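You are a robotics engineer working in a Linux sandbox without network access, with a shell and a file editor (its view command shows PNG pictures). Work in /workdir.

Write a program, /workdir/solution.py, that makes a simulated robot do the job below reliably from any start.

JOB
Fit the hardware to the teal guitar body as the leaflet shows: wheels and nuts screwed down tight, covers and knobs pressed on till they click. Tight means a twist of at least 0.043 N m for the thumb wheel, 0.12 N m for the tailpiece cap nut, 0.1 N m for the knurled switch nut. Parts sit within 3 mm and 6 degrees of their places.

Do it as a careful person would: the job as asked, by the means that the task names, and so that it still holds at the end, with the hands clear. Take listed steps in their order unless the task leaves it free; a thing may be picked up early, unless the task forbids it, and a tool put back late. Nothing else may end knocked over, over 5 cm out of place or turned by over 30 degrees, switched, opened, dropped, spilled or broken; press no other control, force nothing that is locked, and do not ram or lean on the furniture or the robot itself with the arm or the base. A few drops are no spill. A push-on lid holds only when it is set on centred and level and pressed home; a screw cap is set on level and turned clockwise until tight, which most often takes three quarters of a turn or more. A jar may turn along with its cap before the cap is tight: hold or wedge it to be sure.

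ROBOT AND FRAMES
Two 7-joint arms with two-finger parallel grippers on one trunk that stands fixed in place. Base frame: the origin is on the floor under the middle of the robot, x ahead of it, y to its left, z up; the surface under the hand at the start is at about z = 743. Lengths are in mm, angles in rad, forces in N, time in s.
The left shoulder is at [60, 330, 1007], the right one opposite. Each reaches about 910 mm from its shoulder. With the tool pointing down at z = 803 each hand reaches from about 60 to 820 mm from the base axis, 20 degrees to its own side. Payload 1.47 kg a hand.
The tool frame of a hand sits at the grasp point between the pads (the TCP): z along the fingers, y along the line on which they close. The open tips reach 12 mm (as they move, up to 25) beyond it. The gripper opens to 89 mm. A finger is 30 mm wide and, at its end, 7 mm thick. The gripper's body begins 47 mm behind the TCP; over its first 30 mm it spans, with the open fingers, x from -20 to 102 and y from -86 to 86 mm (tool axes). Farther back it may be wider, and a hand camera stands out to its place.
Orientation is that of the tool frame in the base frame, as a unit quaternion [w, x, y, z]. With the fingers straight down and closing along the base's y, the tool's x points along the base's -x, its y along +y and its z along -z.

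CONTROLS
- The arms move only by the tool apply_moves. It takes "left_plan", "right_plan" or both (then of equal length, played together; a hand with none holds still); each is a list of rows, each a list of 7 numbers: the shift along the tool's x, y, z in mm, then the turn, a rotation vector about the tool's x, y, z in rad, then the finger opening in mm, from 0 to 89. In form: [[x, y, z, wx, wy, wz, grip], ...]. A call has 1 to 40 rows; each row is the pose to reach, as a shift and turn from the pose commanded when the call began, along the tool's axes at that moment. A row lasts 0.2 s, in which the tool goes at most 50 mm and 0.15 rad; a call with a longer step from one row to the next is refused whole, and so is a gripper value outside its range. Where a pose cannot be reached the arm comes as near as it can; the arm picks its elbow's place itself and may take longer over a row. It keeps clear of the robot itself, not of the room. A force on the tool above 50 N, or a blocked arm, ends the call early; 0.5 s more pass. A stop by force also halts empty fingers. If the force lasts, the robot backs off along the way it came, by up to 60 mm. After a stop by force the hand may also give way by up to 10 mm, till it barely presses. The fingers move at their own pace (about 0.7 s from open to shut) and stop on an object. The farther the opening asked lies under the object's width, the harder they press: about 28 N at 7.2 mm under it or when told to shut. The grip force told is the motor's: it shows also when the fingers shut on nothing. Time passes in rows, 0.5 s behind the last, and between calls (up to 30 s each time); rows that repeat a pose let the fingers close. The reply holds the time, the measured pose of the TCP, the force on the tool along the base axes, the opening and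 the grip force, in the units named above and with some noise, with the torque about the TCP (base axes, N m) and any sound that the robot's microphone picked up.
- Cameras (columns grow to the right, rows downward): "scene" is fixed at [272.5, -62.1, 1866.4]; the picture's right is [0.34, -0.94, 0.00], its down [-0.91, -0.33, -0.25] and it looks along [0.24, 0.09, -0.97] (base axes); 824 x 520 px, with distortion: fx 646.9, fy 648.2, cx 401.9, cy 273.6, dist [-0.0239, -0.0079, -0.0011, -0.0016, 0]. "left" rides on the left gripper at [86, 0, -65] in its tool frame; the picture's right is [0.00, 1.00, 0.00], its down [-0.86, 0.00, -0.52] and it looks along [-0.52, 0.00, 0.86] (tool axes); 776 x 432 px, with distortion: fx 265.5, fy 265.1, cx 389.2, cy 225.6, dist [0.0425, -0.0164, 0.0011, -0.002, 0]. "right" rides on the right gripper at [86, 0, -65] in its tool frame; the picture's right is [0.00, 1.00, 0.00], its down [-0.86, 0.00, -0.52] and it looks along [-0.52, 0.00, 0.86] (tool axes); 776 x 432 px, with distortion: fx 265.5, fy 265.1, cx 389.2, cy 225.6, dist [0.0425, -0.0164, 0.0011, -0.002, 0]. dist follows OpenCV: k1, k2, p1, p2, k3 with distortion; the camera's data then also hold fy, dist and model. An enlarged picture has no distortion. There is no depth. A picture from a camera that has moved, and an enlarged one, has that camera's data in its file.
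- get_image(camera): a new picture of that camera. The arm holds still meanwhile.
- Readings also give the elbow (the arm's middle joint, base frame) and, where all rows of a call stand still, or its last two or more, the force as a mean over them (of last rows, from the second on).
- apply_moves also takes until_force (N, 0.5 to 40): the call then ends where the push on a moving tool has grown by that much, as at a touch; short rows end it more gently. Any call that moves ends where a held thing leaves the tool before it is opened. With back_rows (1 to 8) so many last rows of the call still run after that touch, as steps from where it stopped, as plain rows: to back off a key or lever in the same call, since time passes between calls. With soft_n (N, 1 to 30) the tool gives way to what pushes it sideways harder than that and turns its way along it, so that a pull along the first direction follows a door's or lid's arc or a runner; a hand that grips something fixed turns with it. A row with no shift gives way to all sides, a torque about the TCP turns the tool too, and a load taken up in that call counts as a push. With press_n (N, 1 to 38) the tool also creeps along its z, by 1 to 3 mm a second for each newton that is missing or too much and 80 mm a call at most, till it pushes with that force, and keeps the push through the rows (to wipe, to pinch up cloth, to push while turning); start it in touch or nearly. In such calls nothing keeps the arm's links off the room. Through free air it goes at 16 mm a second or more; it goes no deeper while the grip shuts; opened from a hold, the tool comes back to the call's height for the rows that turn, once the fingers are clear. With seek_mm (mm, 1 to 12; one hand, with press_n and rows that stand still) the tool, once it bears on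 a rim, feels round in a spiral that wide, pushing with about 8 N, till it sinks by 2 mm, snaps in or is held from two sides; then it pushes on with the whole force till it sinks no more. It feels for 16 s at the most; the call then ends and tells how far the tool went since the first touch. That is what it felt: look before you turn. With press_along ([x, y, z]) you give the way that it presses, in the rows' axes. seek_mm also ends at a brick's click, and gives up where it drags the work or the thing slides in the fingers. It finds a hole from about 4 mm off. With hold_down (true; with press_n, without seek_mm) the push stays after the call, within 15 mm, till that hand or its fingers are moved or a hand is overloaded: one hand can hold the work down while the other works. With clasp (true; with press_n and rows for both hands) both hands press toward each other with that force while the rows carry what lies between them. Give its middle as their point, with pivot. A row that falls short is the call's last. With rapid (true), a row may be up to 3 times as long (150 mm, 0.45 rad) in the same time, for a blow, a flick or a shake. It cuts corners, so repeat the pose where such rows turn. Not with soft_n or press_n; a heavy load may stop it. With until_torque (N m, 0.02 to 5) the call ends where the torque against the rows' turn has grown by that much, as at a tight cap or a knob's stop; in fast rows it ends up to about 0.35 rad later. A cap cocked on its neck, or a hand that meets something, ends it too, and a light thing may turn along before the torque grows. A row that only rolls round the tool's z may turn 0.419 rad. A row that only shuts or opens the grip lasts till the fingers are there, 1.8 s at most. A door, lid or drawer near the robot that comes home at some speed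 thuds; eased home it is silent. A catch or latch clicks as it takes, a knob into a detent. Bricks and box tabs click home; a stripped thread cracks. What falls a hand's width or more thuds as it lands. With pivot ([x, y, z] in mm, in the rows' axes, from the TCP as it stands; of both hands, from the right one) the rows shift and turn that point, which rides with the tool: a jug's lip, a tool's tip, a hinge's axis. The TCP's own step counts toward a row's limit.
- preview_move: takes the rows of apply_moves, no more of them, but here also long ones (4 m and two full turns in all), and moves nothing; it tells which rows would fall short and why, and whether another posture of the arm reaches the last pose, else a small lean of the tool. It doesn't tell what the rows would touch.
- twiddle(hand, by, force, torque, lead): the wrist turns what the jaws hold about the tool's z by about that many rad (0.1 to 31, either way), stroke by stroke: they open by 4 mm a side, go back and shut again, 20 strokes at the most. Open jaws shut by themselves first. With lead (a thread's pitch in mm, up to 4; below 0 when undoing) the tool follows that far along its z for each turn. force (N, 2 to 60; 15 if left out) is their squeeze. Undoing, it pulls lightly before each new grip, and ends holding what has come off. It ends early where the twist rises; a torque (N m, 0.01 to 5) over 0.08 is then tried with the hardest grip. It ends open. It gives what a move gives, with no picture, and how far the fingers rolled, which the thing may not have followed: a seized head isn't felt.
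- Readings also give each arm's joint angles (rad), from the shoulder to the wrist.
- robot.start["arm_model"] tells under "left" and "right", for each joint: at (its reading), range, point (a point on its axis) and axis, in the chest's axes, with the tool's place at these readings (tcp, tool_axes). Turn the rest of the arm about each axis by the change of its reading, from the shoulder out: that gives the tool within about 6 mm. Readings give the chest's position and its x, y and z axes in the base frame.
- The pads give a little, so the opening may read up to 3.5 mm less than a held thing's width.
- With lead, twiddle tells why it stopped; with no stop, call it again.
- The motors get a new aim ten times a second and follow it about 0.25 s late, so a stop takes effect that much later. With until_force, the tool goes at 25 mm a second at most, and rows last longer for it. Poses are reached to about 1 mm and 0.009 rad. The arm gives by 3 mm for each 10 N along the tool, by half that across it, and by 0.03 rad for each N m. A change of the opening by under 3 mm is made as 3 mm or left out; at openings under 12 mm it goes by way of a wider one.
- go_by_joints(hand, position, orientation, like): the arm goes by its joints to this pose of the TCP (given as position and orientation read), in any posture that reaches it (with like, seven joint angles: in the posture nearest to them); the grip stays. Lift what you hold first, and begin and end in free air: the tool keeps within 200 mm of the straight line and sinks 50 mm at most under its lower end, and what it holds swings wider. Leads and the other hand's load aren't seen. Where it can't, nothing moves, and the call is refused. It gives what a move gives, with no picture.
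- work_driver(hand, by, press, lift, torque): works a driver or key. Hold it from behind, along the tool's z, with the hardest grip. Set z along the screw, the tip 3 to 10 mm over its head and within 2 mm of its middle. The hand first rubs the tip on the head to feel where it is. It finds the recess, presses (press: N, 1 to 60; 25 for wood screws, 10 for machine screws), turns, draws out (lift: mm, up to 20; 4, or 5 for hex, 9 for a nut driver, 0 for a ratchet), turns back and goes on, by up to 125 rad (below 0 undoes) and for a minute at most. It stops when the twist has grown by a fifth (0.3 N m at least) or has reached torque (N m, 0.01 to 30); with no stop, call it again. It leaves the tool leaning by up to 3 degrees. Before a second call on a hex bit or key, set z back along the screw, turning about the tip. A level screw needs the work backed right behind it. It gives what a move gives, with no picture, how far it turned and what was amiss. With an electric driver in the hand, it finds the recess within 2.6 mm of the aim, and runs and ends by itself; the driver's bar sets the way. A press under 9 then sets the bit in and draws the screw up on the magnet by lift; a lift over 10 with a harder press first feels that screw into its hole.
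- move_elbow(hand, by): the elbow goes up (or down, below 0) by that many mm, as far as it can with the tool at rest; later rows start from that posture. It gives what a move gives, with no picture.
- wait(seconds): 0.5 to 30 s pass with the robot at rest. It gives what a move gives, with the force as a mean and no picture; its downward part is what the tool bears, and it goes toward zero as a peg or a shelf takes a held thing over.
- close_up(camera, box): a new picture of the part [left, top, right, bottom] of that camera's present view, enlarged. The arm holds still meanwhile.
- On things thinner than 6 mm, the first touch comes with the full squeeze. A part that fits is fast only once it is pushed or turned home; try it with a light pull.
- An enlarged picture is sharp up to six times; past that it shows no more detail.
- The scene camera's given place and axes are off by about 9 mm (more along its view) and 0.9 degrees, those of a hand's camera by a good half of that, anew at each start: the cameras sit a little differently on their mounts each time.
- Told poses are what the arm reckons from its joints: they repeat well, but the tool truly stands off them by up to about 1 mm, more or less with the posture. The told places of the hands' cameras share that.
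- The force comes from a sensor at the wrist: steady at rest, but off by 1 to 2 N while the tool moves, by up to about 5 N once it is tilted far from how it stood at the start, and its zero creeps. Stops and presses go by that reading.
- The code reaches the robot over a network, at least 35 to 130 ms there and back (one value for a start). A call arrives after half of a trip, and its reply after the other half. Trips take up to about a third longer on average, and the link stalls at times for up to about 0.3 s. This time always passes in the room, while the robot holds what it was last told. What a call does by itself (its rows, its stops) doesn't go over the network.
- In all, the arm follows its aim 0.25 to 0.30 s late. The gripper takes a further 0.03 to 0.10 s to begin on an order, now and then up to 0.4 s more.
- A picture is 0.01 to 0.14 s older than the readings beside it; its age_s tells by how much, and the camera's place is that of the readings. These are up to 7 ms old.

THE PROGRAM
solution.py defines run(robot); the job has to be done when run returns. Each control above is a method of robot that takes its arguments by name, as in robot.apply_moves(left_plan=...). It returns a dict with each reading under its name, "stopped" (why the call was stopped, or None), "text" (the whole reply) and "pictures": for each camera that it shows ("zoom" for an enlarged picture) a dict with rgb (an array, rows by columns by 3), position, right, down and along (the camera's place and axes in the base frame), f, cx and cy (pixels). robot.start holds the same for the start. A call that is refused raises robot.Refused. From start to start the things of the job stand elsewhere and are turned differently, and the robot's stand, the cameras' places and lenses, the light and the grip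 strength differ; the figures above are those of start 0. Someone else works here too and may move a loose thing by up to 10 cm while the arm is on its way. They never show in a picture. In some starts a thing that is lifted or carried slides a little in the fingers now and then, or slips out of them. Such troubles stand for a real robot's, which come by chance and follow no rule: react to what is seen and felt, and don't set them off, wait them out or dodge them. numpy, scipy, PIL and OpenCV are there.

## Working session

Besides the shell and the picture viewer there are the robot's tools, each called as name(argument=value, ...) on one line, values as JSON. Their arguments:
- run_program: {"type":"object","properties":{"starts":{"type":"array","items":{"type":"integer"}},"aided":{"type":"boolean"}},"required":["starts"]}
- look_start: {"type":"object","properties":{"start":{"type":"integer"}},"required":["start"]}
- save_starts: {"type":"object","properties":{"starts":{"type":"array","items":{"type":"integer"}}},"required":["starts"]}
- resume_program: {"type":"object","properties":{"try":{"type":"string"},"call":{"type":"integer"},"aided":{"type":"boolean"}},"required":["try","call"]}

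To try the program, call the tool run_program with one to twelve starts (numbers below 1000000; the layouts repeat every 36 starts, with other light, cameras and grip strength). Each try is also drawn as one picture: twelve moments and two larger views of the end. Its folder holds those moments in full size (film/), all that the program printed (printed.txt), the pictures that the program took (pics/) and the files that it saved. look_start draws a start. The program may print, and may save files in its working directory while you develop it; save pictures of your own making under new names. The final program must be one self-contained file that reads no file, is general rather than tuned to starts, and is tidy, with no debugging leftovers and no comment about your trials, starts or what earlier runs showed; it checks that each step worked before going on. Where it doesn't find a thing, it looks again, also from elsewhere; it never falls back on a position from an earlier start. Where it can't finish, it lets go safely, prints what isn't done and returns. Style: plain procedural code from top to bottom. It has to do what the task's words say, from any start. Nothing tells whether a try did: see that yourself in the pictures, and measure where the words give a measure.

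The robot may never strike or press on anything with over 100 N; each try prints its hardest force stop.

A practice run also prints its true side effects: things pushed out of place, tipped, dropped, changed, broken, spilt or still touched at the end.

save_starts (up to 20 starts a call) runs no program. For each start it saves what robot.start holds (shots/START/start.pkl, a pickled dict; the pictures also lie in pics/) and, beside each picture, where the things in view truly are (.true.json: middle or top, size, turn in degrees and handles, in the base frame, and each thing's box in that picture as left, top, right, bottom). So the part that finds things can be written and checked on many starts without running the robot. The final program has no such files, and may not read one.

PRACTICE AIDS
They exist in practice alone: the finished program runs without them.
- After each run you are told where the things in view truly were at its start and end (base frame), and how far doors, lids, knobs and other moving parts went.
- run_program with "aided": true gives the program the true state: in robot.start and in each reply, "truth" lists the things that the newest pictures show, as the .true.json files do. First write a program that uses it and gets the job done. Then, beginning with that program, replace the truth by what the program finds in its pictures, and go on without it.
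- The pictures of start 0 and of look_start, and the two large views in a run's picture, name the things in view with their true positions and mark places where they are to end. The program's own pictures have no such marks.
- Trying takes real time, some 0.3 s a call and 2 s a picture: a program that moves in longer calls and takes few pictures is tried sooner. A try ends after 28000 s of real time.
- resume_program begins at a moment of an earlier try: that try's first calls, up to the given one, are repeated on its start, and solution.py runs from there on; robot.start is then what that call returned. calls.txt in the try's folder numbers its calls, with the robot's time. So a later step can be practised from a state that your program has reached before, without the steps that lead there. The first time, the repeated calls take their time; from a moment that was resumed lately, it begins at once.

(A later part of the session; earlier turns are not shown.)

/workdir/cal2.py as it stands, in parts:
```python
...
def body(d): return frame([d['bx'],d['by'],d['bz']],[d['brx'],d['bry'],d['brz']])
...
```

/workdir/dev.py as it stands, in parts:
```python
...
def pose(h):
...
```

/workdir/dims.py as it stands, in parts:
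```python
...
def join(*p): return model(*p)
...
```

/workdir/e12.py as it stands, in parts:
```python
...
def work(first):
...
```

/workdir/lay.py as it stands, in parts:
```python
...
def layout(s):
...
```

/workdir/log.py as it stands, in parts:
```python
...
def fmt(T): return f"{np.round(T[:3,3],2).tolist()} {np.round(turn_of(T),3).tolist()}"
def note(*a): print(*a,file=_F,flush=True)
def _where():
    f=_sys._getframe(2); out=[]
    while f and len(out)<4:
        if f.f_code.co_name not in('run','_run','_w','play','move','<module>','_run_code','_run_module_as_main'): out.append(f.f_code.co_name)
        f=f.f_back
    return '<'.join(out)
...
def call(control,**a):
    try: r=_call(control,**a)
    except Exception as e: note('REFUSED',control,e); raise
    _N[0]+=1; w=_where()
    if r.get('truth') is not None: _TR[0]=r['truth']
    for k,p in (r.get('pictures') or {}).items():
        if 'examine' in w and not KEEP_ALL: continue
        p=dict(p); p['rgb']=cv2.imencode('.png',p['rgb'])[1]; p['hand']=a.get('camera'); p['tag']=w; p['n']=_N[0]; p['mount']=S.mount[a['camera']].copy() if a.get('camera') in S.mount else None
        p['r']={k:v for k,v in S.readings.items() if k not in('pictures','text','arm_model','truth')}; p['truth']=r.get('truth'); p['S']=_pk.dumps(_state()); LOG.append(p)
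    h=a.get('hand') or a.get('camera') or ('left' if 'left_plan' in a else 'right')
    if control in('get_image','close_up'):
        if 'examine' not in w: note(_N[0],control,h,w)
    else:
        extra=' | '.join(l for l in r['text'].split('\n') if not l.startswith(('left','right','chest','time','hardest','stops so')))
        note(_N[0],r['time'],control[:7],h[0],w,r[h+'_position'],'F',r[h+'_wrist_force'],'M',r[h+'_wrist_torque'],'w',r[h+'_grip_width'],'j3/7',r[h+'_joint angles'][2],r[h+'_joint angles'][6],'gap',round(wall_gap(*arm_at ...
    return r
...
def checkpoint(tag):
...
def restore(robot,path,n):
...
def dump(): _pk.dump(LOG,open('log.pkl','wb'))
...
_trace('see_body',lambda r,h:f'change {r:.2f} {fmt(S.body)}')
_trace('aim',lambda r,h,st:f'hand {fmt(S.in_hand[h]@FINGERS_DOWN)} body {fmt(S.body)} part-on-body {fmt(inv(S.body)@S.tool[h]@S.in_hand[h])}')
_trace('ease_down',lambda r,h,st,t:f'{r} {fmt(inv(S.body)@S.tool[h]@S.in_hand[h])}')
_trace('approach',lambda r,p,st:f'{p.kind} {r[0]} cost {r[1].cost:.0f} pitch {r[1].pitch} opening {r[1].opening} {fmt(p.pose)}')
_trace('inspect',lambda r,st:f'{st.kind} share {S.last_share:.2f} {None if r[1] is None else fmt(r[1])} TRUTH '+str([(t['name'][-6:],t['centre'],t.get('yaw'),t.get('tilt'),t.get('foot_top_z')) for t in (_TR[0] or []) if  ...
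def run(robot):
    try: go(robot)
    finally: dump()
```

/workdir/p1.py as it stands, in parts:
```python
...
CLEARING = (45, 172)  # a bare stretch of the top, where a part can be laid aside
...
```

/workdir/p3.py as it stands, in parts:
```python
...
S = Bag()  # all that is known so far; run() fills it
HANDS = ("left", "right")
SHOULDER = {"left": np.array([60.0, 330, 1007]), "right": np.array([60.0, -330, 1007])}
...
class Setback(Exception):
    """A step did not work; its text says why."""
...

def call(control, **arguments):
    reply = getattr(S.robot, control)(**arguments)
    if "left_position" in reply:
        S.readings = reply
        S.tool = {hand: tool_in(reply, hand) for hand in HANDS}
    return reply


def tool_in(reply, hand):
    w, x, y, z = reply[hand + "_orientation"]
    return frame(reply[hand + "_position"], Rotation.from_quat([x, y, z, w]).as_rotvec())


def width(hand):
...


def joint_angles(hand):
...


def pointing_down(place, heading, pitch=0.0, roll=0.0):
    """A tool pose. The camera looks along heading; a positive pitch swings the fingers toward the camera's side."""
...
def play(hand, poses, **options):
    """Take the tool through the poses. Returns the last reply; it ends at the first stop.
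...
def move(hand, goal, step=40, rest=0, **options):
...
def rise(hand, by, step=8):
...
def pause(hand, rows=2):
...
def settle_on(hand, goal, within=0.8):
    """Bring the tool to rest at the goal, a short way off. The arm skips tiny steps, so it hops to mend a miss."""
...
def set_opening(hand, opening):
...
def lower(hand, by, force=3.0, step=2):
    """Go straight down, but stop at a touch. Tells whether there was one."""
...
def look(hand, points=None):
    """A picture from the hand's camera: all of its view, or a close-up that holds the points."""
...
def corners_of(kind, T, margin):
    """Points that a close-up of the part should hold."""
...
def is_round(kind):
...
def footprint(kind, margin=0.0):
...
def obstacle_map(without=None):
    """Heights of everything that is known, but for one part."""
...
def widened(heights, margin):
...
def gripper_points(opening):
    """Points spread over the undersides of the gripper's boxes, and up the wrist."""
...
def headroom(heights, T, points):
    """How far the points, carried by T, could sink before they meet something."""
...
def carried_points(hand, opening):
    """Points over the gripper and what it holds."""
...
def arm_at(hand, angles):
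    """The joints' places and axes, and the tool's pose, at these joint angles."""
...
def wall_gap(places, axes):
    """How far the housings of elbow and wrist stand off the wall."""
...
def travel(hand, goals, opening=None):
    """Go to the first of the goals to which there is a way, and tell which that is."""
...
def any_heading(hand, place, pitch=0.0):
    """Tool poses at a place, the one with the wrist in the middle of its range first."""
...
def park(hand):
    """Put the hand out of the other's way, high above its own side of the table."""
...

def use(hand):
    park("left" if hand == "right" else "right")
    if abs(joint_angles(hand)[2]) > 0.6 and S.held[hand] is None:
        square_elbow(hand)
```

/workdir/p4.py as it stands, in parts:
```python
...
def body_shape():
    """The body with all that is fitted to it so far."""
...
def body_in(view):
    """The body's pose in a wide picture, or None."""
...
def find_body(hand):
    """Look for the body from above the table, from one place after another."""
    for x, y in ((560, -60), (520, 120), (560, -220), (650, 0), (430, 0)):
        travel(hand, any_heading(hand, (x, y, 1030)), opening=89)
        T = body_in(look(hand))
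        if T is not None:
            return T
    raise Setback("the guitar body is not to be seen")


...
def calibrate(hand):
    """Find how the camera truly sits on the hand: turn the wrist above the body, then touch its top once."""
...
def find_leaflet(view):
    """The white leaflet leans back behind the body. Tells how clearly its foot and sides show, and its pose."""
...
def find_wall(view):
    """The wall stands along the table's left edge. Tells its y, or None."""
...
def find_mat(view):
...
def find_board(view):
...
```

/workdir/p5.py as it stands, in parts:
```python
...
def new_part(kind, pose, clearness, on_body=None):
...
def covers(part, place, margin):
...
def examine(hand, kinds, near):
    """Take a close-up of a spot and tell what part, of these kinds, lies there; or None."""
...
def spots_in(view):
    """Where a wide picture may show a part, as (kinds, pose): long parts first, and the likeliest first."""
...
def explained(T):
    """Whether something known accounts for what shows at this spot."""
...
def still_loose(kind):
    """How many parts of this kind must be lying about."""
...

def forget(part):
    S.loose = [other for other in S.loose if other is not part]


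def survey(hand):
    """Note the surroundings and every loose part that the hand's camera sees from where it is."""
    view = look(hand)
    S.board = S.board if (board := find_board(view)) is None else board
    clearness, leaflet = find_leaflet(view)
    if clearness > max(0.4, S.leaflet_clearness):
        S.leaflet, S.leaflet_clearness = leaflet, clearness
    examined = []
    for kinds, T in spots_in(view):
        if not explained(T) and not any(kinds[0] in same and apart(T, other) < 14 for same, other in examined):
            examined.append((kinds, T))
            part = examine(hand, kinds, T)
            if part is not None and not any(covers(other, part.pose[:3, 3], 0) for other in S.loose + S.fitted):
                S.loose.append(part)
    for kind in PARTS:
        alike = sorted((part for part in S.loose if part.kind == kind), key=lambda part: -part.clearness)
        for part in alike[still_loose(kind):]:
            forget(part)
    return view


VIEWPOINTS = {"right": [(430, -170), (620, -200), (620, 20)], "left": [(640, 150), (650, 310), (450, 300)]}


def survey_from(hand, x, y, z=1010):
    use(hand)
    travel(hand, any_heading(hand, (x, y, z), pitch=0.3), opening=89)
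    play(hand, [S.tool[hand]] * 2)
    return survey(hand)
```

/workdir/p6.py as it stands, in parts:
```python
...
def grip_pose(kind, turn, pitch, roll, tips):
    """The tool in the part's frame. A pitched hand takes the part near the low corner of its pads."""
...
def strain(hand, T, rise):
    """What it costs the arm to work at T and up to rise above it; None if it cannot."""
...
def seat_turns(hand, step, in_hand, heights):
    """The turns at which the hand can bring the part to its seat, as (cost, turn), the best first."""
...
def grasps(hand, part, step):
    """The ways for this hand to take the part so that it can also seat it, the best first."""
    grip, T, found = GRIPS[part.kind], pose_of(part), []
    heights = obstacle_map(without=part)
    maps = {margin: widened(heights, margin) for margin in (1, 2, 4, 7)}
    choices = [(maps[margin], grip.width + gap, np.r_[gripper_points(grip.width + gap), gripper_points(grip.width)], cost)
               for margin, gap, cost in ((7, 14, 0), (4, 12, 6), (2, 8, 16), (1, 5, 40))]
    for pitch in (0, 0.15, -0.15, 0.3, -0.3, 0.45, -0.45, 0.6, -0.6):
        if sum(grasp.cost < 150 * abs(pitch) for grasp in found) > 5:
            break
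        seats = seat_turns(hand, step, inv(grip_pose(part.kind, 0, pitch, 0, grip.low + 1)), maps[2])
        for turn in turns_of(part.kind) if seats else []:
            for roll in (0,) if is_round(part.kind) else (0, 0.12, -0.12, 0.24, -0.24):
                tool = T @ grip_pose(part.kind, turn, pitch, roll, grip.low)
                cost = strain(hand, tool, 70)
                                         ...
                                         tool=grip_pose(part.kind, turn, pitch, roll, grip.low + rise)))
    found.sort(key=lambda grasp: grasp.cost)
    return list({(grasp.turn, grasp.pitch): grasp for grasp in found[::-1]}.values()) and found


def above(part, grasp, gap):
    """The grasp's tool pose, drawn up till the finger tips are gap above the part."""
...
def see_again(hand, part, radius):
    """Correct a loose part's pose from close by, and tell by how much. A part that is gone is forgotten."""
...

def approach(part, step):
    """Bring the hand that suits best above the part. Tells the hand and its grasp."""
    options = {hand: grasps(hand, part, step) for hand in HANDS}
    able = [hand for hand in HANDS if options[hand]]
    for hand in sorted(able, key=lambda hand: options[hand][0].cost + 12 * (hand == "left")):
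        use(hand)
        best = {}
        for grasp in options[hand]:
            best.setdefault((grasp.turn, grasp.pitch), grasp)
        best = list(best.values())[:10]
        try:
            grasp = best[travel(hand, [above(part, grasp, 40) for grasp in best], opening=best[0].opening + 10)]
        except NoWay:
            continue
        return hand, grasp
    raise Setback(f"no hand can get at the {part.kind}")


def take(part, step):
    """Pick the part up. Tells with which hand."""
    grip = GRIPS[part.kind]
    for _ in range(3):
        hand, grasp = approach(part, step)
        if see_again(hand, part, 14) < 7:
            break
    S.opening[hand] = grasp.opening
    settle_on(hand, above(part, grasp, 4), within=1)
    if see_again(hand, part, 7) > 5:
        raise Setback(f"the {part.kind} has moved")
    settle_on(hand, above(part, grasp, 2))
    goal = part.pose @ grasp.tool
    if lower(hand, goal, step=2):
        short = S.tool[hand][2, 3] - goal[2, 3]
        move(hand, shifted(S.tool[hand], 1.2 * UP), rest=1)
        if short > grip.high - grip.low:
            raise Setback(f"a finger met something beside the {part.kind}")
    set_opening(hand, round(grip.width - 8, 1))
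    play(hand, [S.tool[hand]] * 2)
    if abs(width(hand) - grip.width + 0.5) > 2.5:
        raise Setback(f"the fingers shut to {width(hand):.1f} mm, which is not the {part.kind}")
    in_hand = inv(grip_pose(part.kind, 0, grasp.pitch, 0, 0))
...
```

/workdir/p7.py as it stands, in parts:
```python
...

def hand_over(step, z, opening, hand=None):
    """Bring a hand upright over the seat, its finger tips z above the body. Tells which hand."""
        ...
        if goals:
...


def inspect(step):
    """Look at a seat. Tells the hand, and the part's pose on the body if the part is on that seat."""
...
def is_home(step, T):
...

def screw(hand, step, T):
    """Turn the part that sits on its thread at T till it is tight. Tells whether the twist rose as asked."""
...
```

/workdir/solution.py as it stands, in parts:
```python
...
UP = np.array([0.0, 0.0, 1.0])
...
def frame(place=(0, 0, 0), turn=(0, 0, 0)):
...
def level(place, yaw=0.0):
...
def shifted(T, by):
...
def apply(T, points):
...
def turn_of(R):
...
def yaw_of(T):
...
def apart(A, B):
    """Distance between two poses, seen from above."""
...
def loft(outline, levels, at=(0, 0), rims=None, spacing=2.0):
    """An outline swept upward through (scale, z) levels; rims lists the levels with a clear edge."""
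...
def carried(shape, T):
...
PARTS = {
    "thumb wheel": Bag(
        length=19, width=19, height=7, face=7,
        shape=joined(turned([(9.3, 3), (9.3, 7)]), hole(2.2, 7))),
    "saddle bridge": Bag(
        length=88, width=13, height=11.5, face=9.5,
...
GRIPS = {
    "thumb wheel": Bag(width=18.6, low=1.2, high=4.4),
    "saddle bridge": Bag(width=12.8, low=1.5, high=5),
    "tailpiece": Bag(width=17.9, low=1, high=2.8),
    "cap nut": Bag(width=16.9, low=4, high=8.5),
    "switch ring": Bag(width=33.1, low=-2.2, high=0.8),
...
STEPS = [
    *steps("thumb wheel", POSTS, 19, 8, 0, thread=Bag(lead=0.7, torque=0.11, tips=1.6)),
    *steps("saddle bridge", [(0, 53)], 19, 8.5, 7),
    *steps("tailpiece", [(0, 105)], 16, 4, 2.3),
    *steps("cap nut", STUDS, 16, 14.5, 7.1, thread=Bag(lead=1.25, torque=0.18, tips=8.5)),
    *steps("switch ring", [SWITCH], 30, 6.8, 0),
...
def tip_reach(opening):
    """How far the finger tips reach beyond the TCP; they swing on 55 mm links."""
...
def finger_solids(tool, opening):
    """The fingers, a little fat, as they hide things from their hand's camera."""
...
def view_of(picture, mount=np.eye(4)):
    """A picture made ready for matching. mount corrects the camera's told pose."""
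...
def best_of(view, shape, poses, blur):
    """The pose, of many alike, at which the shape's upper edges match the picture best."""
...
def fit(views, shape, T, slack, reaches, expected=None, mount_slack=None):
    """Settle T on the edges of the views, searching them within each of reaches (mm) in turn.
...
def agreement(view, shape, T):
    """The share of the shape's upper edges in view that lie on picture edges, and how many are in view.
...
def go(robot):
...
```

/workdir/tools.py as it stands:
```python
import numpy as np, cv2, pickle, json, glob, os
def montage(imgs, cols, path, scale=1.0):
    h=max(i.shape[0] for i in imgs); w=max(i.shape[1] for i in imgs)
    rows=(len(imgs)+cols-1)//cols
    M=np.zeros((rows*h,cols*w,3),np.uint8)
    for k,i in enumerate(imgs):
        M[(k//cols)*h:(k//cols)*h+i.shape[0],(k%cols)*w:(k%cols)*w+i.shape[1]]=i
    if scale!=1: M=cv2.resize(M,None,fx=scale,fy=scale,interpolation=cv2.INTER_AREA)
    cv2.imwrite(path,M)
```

```bash
cd /workdir && python3 - <<'EOF'
s=open('p3.py').read()
s=s.replace('''    reply = getattr(S.robot, control)(**arguments)
    if "left_position" in reply:
        S.readings = reply
        S.tool = {hand: tool_in(reply, hand) for hand in HANDS}
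    return reply
''','''    try:
        reply = getattr(S.robot, control)(**arguments)
    except S.robot.Refused as why:
        S.aimed = dict(S.tool)
        raise Setback(f"the robot refused: {why}") from why
    if "left_position" in reply:
        S.readings = reply
        S.tool = {hand: tool_in(reply, hand) for hand in HANDS}
    S.clicks += any(line.startswith("heard") and ("snap" in line or "click" in line) for line in reply["text"].split("\\n"))
    return reply
''')
s=s.replace('''def use(hand):
    park("left" if hand == "right" else "right")
''','''def other(hand):
    return "left" if hand == "right" else "right"


def use(hand):
    park(other(hand))
''')
open('p3.py','w').write(s)

s=open('p4.py').read()
s=s.replace('''        travel(hand, any_heading(hand, (x, y, 1030)), opening=89)
''','''        travel(hand, any_heading(hand, (x, y, 1030)))
''')
s+='''

def note_surroundings(view):
    """Whatever of mat, peg board, leaflet and wall shows in a wide picture and is not known yet."""
    S.mat = find_mat(view) if S.mat is None else S.mat
    S.board = S.board if (board := find_board(view)) is None else board
    clearness, leaflet = find_leaflet(view)
    if clearness > max(0.4, S.leaflet_clearness):
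        S.leaflet, S.leaflet_clearness = leaflet, clearness
    if not S.wall_seen and (wall := find_wall(view)) is not None:
        S.wall, S.wall_seen = wall, True
'''
open('p4.py','w').write(s)

s=open('p5.py').read()
a=s.index('def forget(')
s=s[:a]+'''def forget(part):
    S.loose = [one for one in S.loose if one is not part]


def survey(hand):
    """Note the surroundings and every loose part that the hand's camera sees from where it is."""
    view = look(hand)
    note_surroundings(view)
    examined = []
    for kinds, T in spots_in(view):
        if not explained(T) and not any(kinds[0] in same and apart(T, there) < 14 for same, there in examined):
            examined.append((kinds, T))
            part = examine(hand, kinds, T)
            if part is not None and not any(covers(one, part.pose[:3, 3], 0) for one in S.loose + S.fitted):
                S.loose.append(part)
    for kind in PARTS:
        for part in loose(kind)[still_loose(kind):]:
            if part.clearness < 0.75:
                forget(part)


def loose(kind):
    """The loose parts of this kind that are known, the clearest first."""
    return sorted((part for part in S.loose if part.kind == kind), key=lambda part: -part.clearness)


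VIEWPOINTS = {"right": [(430, -170), (620, -200), (620, 20)], "left": [(640, 150), (650, 310), (450, 300)]}


def survey_from(hand, x, y, z=1010):
    use(hand)
    travel(hand, any_heading(hand, (x, y, z), pitch=0.3), opening=89)
    survey(hand)


def find(kind):
    """A loose part of this kind. If none is known, look for it: around where one was lost, then all over."""
    x, y = S.lost_at
    places = [(x + dx, y + dy, 960) for dx, dy in ((0, 0), (70, -70), (-70, 70))]
    places += [(x, y, z) for z in (1010, 930) for hand in HANDS for x, y in VIEWPOINTS[hand]]
    for x, y, z in places:
        if loose(kind):
            break
        x, y = np.clip(x, 380, 660), np.clip(y, -330, S.wall - 190)
        try:
            survey_from("left" if y > 90 else "right", x, y, z)
        except NoWay:
            continue
    if not loose(kind):
        raise Stuck(f"the {kind} is not to be found")
    return loose(kind)[0]
'''
s=s.replace('for other in','for one in')
open('p5.py','w').write(s)
s=open('p3.py').read()
s=s.replace('''def call(control''','''class Stuck(Exception):
    """The job cannot go on; its text says why."""


def call(control''',1)
open('p3.py','w').write(s)

s=open('p6.py').read()
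s=s.replace('''    found.sort(key=lambda grasp: grasp.cost)
    return list({(grasp.turn, grasp.pitch): grasp for grasp in found[::-1]}.values()) and found
''','''    best = {}
    for grasp in sorted(found, key=lambda grasp: grasp.cost):
        best.setdefault((grasp.turn, grasp.pitch), grasp)
    return list(best.values())[:10]
''')
s=s.replace('''        forget(part)
        raise Setback(f"the {part.kind} is not where it was")''','''        forget(part)
        S.lost_at = before[:2, 3]
        raise Setback(f"the {part.kind} is not where it was")''')
a=s.index('def approach(')
s=s[:a]+'''def approach(part, step):
    """Bring the hand that suits best above the part. Tells the hand and its grasp."""
    options = {hand: grasps(hand, part, step) for hand in HANDS}
    able = [hand for hand in HANDS if options[hand]]
    for hand in sorted(able, key=lambda hand: options[hand][0].cost + 12 * (hand == "left")):
        use(hand)
        try:
            k = travel(hand, [above(part, grasp, 40) for grasp in options[hand]], opening=options[hand][0].opening + 10)
        except NoWay:
            continue
        return hand, options[hand][k]
    forget(part)
    S.lost_at = part.pose[:2, 3]
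    raise Setback(f"no hand can get at the {part.kind}")


def take(part, step):
    """Pick the part up. Tells with which hand."""
    grip = GRIPS[part.kind]
    for _ in range(3):
        hand, grasp = approach(part, step)
        if see_again(hand, part, 14) < 7:
            break
    S.opening[hand] = grasp.opening
    settle_on(hand, above(part, grasp, 4), within=1.5)
    if see_again(hand, part, 7) > 5:
        raise Setback(f"the {part.kind} has moved")
    settle_on(hand, above(part, grasp, 2))
    z = (part.pose @ grasp.tool)[2, 3]
    for _ in range(2):
        if S.aimed[hand][2, 3] - z < 0.3 or not lower(hand, S.aimed[hand][2, 3] - z):
            break
    else:
        rise(hand, 1.2)
    if S.tool[hand][2, 3] - z > grip.high - grip.low + 1.2:
        forget(part)
        S.lost_at = part.pose[:2, 3]
        raise Setback(f"a finger met something beside the {part.kind}")
    set_opening(hand, round(grip.width - 8, 1))
    pause(hand)
    if abs(width(hand) - grip.width + 0.5) > 2.5:
        shut = width(hand)
        set_opening(hand, grasp.opening)
        raise Setback(f"the fingers shut to {shut:.1f} mm, which is not the {part.kind}")
    in_hand = inv(grip_pose(part.kind, 0, grasp.pitch, 0, 0))
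    in_hand[:3, 3] = apply(inv(S.tool[hand]), part.pose[:3, 3]) * (1, 0, 1)
    forget(part)
    S.held[hand], S.in_hand[hand] = part, in_hand
    if rise(hand, 20, step=5)["stopped"]:
        raise Setback(f"the {part.kind} did not come up")
    return hand


def check_hold(hand):
    """Make sure that the part is still between the fingers."""
    kind = S.held[hand].kind
    if width(hand) < GRIPS[kind].width - 4.5:
        S.held[hand], S.lost_at = None, S.tool[hand][:2, 3]
        raise Setback(f"the {kind} has slipped out of the fingers")


def let_go(hand):
    kind = S.held[hand].kind
    S.held[hand], S.lost_at = None, S.tool[hand][:2, 3]
    set_opening(hand, round(GRIPS[kind].width + 8, 1))
    rise(hand, 35)


def lay_aside(hand):
    """Lay the held part on a bare stretch of the body's top."""
    part, to_tool = S.held[hand], inv(S.in_hand[hand])
    poses = [S.body @ level((*CLEARING, 15), turn) for turn in np.arange(0, 2 * np.pi, np.pi / 6)]
    poses = [T for T in poses if strain(hand, T @ to_tool, 20) is not None]
    poses.sort(key=lambda T: strain(hand, T @ to_tool, 20) + 40 * abs(np.sin(yaw_of(inv(S.body) @ T))))
    T = poses[travel(hand, [T @ to_tool for T in poses])]
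    for _ in range(2):
        lower(hand, held_height(hand) + 2)
    let_go(hand)
    S.loose.append(new_part(part.kind, T @ frame(-15 * UP), part.clearness))


# ---------------------------------------------------------------- seating a part

def see_body(hand):
    """Correct the body's pose from a wide picture; tell by how much it was off at the worst."""
    view, shape = look(hand), body_shape()
    view.blockers += held_solids(hand)
    T = fit([view], shape, S.body, (3, 3, 1, 0.002, 0.002, 0.02), (4, 3, 2, 1.5, 1, 0.8), level(S.body[:3, 3], yaw_of(S.body)))
    if agreement(view, shape, T)[0] < 0.6:
        S.body = find_body(hand)
        return np.inf
    change, S.body = inv(S.body) @ T, T
    return norm(change[:2, 3]) + 150 * abs(yaw_of(change))


def held_solids(hand):
    part = S.held[hand]
    if part is None:
        return []
    size = PARTS[part.kind]
    hull = loft(footprint(part.kind, 0.8), [(1, -0.8), (1, size.height + 0.5)], spacing=99)
    return carried(hull, S.tool[hand] @ S.in_hand[hand]).solids


def see_in_hand(hand, view):
    """Correct the held part's pose in the fingers. It may have slid or tipped between the pads."""
    kind = S.held[hand].kind
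    shape, spin = PARTS[kind].shape, 1e-4 if is_round(kind) else 0.02
    expected = view.tool @ S.in_hand[hand]
    T = fit([view], shape, expected, (2, 0.6, 0.4, 0.01, 0.03, spin), (1.2, 1, 0.8, 0.6, 0.5, 0.4))
    share = agreement(view, shape, T)[0]
    if share < 0.55 or apart(T, expected) > 1.2:
        found = [(share, T)]
        for z in (0, -3, -6, 3):
            nearby = np.array([expected @ frame((x, 0, z), (0, tip, 0)) for x in np.arange(-12, 12.1, 0.4)
                               for tip in np.arange(-0.4, 0.41, 0.05)])
            T = fit([view], shape, best_of(view, shape, nearby, 2), (3, 0.6, 3, 0.03, 0.1, spin), (1.2, 1, 0.8, 0.6, 0.5, 0.4))
            found.append((agreement(view, shape, T)[0], T))
        share, T = max(found, key=lambda one: one[0])
    S.last_share = share
    if share < 0.45:
        raise Setback(f"the {kind} does not sit in the fingers as it should")
    S.in_hand[hand] = inv(view.tool) @ T


def aim(hand, step):
    """Measure the held part and its seat in one close-up."""
    check_hold(hand)
    seat = S.body @ level((*step.at, 0), yaw_of(inv(S.body) @ S.tool[hand] @ S.in_hand[hand]))
    view = look(hand, np.r_[corners_of(step.kind, S.tool[hand] @ S.in_hand[hand], 5), corners_of(step.kind, seat, 3)])
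    see_in_hand(hand, view)
    view.blockers += held_solids(hand)
    S.body = fit([view], body_shape(), S.body, (0.6, 0.6, 0.1, 2e-4, 2e-4, 2e-4), (1, 0.8, 0.6, 0.5))


def over_seat(hand, step, turn, z, off=(0, 0)):
    """The tool pose that holds the part's underside z above the body at its seat."""
    return S.body @ level((*np.add(step.at, off), z), turn) @ inv(S.in_hand[hand])


def held_height(hand):
    return apply(inv(S.body), (S.tool[hand] @ S.in_hand[hand])[:3, 3])[2]


def bring(hand, step):
    """Carry the part to above its seat. Tells how it is turned there."""
    for _ in range(3):
        turns = [turn for _, turn in seat_turns(hand, step, S.in_hand[hand], widened(obstacle_map(), 2))][:10]
        turn = turns[travel(hand, [over_seat(hand, step, turn, step.entry + 14) for turn in turns])]
        if see_body(hand) < 8:
            return turn
    raise Setback("the guitar body does not lie still")


def ease_down(hand, step):
    """Lower the part on its seat and give way where the seat guides it. Tells whether the seat has taken it."""
    points, heights = gripper_points(GRIPS[step.kind].width + 8), obstacle_map()
    free, stalls = np.array(S.readings[hand + "_wrist_force"]), 0
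    for _ in range(7):
        before = held_height(hand)
        touched = lower(hand, min(before - step.home + 2, headroom(heights, S.tool[hand], points) - 0.5), force=3.5)
        check_hold(hand)
        stalls += before - held_height(hand) < 0.8
        if not touched or stalls == 2 or held_height(hand) < step.home + 0.7:
            break
        sideways = (S.readings[hand + "_wrist_force"] - free) * (1, 1, 0)
        if norm(sideways) > 2:
            move(hand, shifted(S.aimed[hand], 0.25 * sideways), until_force=10)
    return held_height(hand) < step.taken


NUDGES = [(0, 0), (0, 0), (0.5, 0), (-0.5, 0), (0, 0.5), (0, -0.5), (0.9, 0), (-0.9, 0)]


def seat(hand, step):
    """Set the held part on its seat, press it till it clicks if it is of that sort, and let go."""
    turn = bring(hand, step)
    aim(hand, step)
    for nudge in NUDGES:
        settle_on(hand, over_seat(hand, step, turn, step.entry + 4), within=1.5)
        aim(hand, step)
        settle_on(hand, over_seat(hand, step, turn, step.entry + 1.5, nudge), within=0.4)
        if ease_down(hand, step):
            break
        rise(hand, step.entry + 4 - held_height(hand), step=3)
    else:
        raise Setback(f"the {step.kind} does not go on")
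    if step.clicks:
        press(hand)
    let_go(hand)


def press(hand):
    """Press straight down, harder and harder, till a click is heard."""
    start, clicks = S.tool[hand], S.clicks
    for force in (15, 25, 34):
        reply = play(hand, [S.aimed[hand]] * 6, press_n=force, press_along=[float(k) for k in -S.aimed[hand][2, :3]])
        if S.clicks > clicks or reply["stopped"] or start[2, 3] - S.tool[hand][2, 3] > 12:
            break
'''
open('p6.py','w').write(s)

s=open('p7.py').read()
s=s.replace('def hand_over(step, z, opening, hand=None):','def hand_over(step, z, opening):').replace('''            play(hand, [S.tool[hand]] * 2)
''','')
a=s.index('def screw(')
s=s[:a]+'''def upright_at(step, z, heading):
    """The tool pose upright over the seat, with the TCP z above the body."""
    return pointing_down(apply(S.body, (*step.at, z)), heading)


def screw(hand, step, T):
    """Turn the part that sits on its thread at T till it is tight. Tells whether the twist rose as asked."""
    grip, thread = GRIPS[step.kind], step.thread
    S.opening[hand] = round(grip.width + 8, 1)
    heading, reach = yaw_of(S.aimed[hand]), thread.tips + tip_reach(grip.width)
    height = PARTS[step.kind].height + 2
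    settle_on(hand, upright_at(step, T[2, 3] + reach + height, heading))
    if lower(hand, height) and S.tool[hand][2, 3] > upright_at(step, T[2, 3] + reach + 1, 0)[2, 3]:
        raise Setback(f"a finger met something beside the {step.kind}")
    for _ in range(10):
        reply = call("twiddle", hand=hand, by=2 * np.pi, force=15, torque=thread.torque, lead=thread.lead)
        S.aimed[hand], tight = S.tool[hand], "rose to the torque" in reply["text"]
        if tight or reply["stopped"]:
            break
        z = max(step.home + reach - 0.5, apply(inv(S.body), S.tool[hand][:3, 3])[2])
        settle_on(hand, upright_at(step, z, heading), within=1.2)
    rise(hand, 35)
    return tight


def push_home(hand, step, T):
    """Press on the part that sits on its seat at T with the tips of the shut fingers."""
    S.opening[hand] = 12
    top = T[2, 3] + PARTS[step.kind].height + tip_reach(12)
    settle_on(hand, upright_at(step, top + 5, yaw_of(S.aimed[hand])))
    if lower(hand, 10):
        press(hand)
    rise(hand, 35)
'''
open('p7.py','w').write(s)

open('p9.py','w').write('''

# ---------------------------------------------------------------- the job

def begin(robot):
    start = robot.start
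    S.robot, S.readings, S.arm_model = robot, start, start["arm_model"]
    S.chest = frame(start["chest position"], turn_of(np.transpose(start["chest axes"])))
    S.tool = {hand: tool_in(start, hand) for hand in HANDS}
    S.aimed = dict(S.tool)
    S.opening = {hand: 89 for hand in HANDS}
    S.held = {hand: None for hand in HANDS}
    S.in_hand = {}
    S.lens = {hand: view_of(start["pictures"][hand]) for hand in HANDS}
    S.told_mount = {hand: inv(S.tool[hand]) @ S.lens[hand].told for hand in HANDS}
    S.mount = {hand: np.eye(4) for hand in HANDS}
    S.body = S.mat = S.board = S.leaflet = None
    S.leaflet_clearness = 0
    S.wall, S.wall_seen = SHOULDER["left"][1] + 150, False
    S.loose, S.fitted = [], []
    S.lost_at = (550, 200)
    S.clicks = 0


def get_bearings():
    """Find the body, calibrate both hand cameras on it, and find the parts and what stands around."""
    first = {hand: view_of(S.robot.start["pictures"][hand]) for hand in HANDS}
    for hand in HANDS:
        first[hand].blockers = finger_solids(S.tool[hand], width(hand))
    S.body = body_in(first["right"])
    for hand in ("right", "left"):
        for attempt in range(3):
            try:
                if S.body is None or attempt:
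                    use(hand)
                    S.body = find_body(hand)
                calibrate(hand)
                break
            except Setback as why:
                print(why)
        else:
            raise Stuck(f"the {hand} camera cannot be calibrated on the guitar body")
        first[hand].camera = first[hand].told @ S.mount[hand]
        note_surroundings(first[hand])
        for x, y in VIEWPOINTS[hand]:
            try:
                survey_from(hand, x, y)
            except Setback as why:
                print(why)


def holder():
    return next((hand for hand in HANDS if S.held[hand] is not None), None)


def draw_back():
    """After a setback: note a part that has left the fingers, and lift the working hand clear."""
    hand = min(HANDS, key=lambda one: S.tool[one][2, 3])
    if S.held[hand] is not None:
        pause(hand)
        try:
            check_hold(hand)
        except Setback as why:
            print(why)
    room = headroom(widened(obstacle_map(), 10), S.tool[hand], carried_points(hand, S.opening[hand]))
    if room < 10:
        rise(hand, min(10 - room, 50), step=5)


def fit_part(step):
    """Do one step of the leaflet; after a setback, look how things stand and go on from there."""
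    S.clicks, clumsy, near_seat = 0, 0, False
    for attempt in range(12):
        try:
            if attempt:
                draw_back()
            if clumsy >= 2 and holder():
                lay_aside(holder())
                clumsy = 0
            hand, T = inspect(step) if near_seat and not holder() else (None, None)
            if T is None:
                hand = holder() or take(find(step.kind), step)
                S.clicks, near_seat = 0, True
                seat(hand, step)
                hand, T = inspect(step)
            if T is None:
                near_seat = False
                raise Setback(f"the {step.kind} is not on its seat")
            if step.thread:
                if not screw(hand, step, T):
                    raise Setback(f"the {step.kind} is not tight yet")
                hand, T = inspect(step)
            elif step.clicks and not S.clicks:
                push_home(hand, step, T)
                hand, T = inspect(step)
            if not is_home(step, T):
                raise Setback(f"the {step.kind} is not home")
            S.fitted.append(new_part(step.kind, None, 1, T))
            return
        except Setback as why:
            print(why)
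            clumsy += holder() is not None
    raise Stuck(f"the {step.kind} could not be fitted")


def clear_away():
    """Lay down what is held, and take both hands away from the work."""
    for action in (draw_back, lambda: holder() and lay_aside(holder()), lambda: park("right"), lambda: park("left")):
        try:
            action()
        except Setback as why:
            print(why)


def run(robot):
    begin(robot)
    try:
        get_bearings()
        for step in STEPS:
            fit_part(step)
        print("All the hardware is fitted.")
    except Stuck as why:
        print(f"Stopped: {why}. Not fitted: {', '.join(step.kind for step in STEPS[len(S.fitted):])}.")
    clear_away()
''')
s=open('log.py').read()
s=s.replace('''def run(robot):
    try: go(robot)
    finally: dump()''','''_run=run
_print=print
def print(*a): _print(round(S.readings['time']),_N[0],*a); note('PRINT',*a)
_fit_part=fit_part
def fit_part(step):
    checkpoint(f'{len(S.fitted)} {step.kind}'); _fit_part(step); dump()
def resume(robot,path,n,last=16):
    restore(robot,path,n)
    try:
        for step in STEPS[len(S.fitted):last]: fit_part(step)
    except Stuck as why: print('STUCK',why)
    clear_away()
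def run(robot):
    try: (go if 'go' in globals() else _run)(robot)
    finally: dump()''')
s=s.replace("'j3/7',","'hd',round(yaw_of(S.tool[h]),2),'j3/7',").replace("f'hand {fmt","f'share {S.last_share:.2f} hand {fmt").replace("lambda r,h,st,t:f'{r}","lambda r,h,st:f'{r}")
s=s.replace("extra=' | '.join(","extra=' | '.join(").replace("round(wall_gap(*arm_at('left',joint_angles('left'))[:2])),extra)","round(wall_gap(*arm_at('left',joint_angles('left'))[:2])),extra.replace('the force on the tool changed by as much as was asked; the commanded pose now lies on the row\\'s line, as far along as the tool got','TOUCH'))")
s=s.replace("not in('run','_run','_w',","not in('run','_run','_w','fit_part','resume','go',")
open('log.py','w').write(s)
EOF
./mk log.py; python3 -m pyflakes solution.py 2>/dev/null | head; grep -h -o "heard.*" runs/*/printed.txt | sort | uniq -c; grep -h -o "stopped in row.*" runs/020_start1/trace.txt | head -1
```

```text
      1 heard: snap
stopped in row 13 (right hand): the force on the tool changed by as much as was asked; the commanded pose now lies on the row's line, as far along as the tool got
```

```bash
cd /workdir && grep -h -B2 -A1 "heard" runs/*/printed.txt | cut -c1-300 | head; cat lay.py; python3 - <<'EOF'
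from lay import layout
for s in range(20):
    L=layout(s); t=[x for x in L if x['name']=='saddle bridge']; print(s,t[0]['centre'] if t else None,end='; ')
EOF
```

```text
   [487.3, -70.4, 818.9] [1.1, -0.3, 0.0] 34.8 26.4 the right tool went since the first touch: [-4.3, -0.9, -6.5]|stopped in row 5 (right hand): it sank and bears again, or is held from two sides; the commanded pose is now the measured one
   T [([489.0, -71.0, 796.0], -90.0, 5, [785.0, 807.0])]
   [489.2, -69.2, 814.5] [-8.2, -3.6, 24.5] 34.8 26.8 heard: snap
   T [([491.0, -69.0, 793.0], -90.0, 0, [785.0, 800.0])]
from tools import *
def layout(s):
    out={}
    for f in glob.glob(f'shots/{s}/pics/*.true.json'):
        d=json.load(open(f)); d=d if isinstance(d,list) else d.get('things',d)
        for t in d: out[(t['name'],tuple(t['centre']))]=t
    return list(out.values())
if __name__=='__main__':
  SH={'L':np.array([60,330]),'R':np.array([60,-330])}
  for s in range(20):
    T=layout(s); msg=[]
    for t in T:
        c=np.array(t['centre']); h=min(SH,key=lambda h:np.linalg.norm(c[:2]-SH[h])); d=c[:2]-SH[h]; r=np.linalg.norm(d)
        a=(t['yaw']+90-np.degrees(np.arctan2(d[1],d[0]))+90)%180-90
        if r>690 or r<240 or t['tilt'] or c[1]>420 or (t['foot_top_z'][0]>741 and 'switch' not in t['name']): msg.append(f"{t['name'].split()[-1]}{c.astype(int).tolist()} r{r:.0f}"+(f" a{a:.0f}" if t['size'][1]>50 else '')+(f" tilt{t['tilt']}" if t['tilt'] else ''))
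    print(s,len(T),'; '.join(msg))
0 [675.0, 356.0, 746.0]; 1 [382.0, 366.0, 746.0]; 2 [544.0, 213.0, 746.0]; 3 [635.0, 209.0, 746.0]; 4 [729.0, 242.0, 746.0]; 5 [634.0, 266.0, 746.0]; 6 [594.0, 247.0, 746.0]; 7 [591.0, 282.0, 746.0]; 8 [559.0, 375.0, 746.0]; 9 [636.0, 358.0, 746.0]; 10 [623.0, 263.0, 746.0]; 11 [631.0, 236.0, 746.0]; 12 [684.0, 314.0, 746.0]; 13 [643.0, 415.0, 746.0]; 14 [662.0, 403.0, 746.0]; 15 [729.0, 229.0, 746.0]; 16 [543.0, 300.0, 746.0]; 17 [403.0, 369.0, 746.0]; 18 [566.0, 315.0, 746.0]; 19 [464.0, 299.0, 746.0]; 
```

```bash
cd /workdir && cat > e14.py <<'EOF'
BR=[(675,356),(382,366),(544,213),(635,209),(729,242),(634,266),(594,247),(591,282),(559,375),(636,358),(623,263),(631,236),(684,314),(643,415),(662,403),(729,229),(543,300),(403,369),(566,315),(464,299)]
def go(robot):
    begin(robot); get_bearings()
    for p in S.loose: note(p.kind,fmt(p.pose),round(p.clearness,2))
    b=loose('saddle bridge')[0].pose; s=int(np.argmin([norm(b[:2,3]-x) for x in BR]))
    sub=[[0,1,2],[3,4,5,12],[6,7,8,9],[8,10,12,13]][s%4]
    for k in sub: one(k)
    clear_away()
def one(k):
    step=STEPS[k]; checkpoint(f'{k} {step.kind}'); T=None
    for attempt in range(3):
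        try:
            if attempt: draw_back()
            hand=holder() or take(find(step.kind),step); S.clicks=0
            seat(hand,step); hand,T=inspect(step); tight=None
            print(k,step.kind,'seated',S.clicks,None if T is None else fmt(T))
            if T is None: T=frame((*step.at,step.home+2))
            if step.thread:
                tight=screw(hand,step,T); hand,T=inspect(step); print('  tight',tight,None if T is None else fmt(T))
            elif step.clicks and not S.clicks:
                push_home(hand,step,T); hand,T=inspect(step); print('  pushed',S.clicks,None if T is None else fmt(T))
            break
        except Setback as why: print(k,why)
    if holder(): lay_aside(holder())
    else: S.fitted.append(new_part(step.kind,None,1,frame((*step.at,step.home)) if T is None else T))
    dump()
EOF
./mk log.py e14.py
```

```text
(no output)
```

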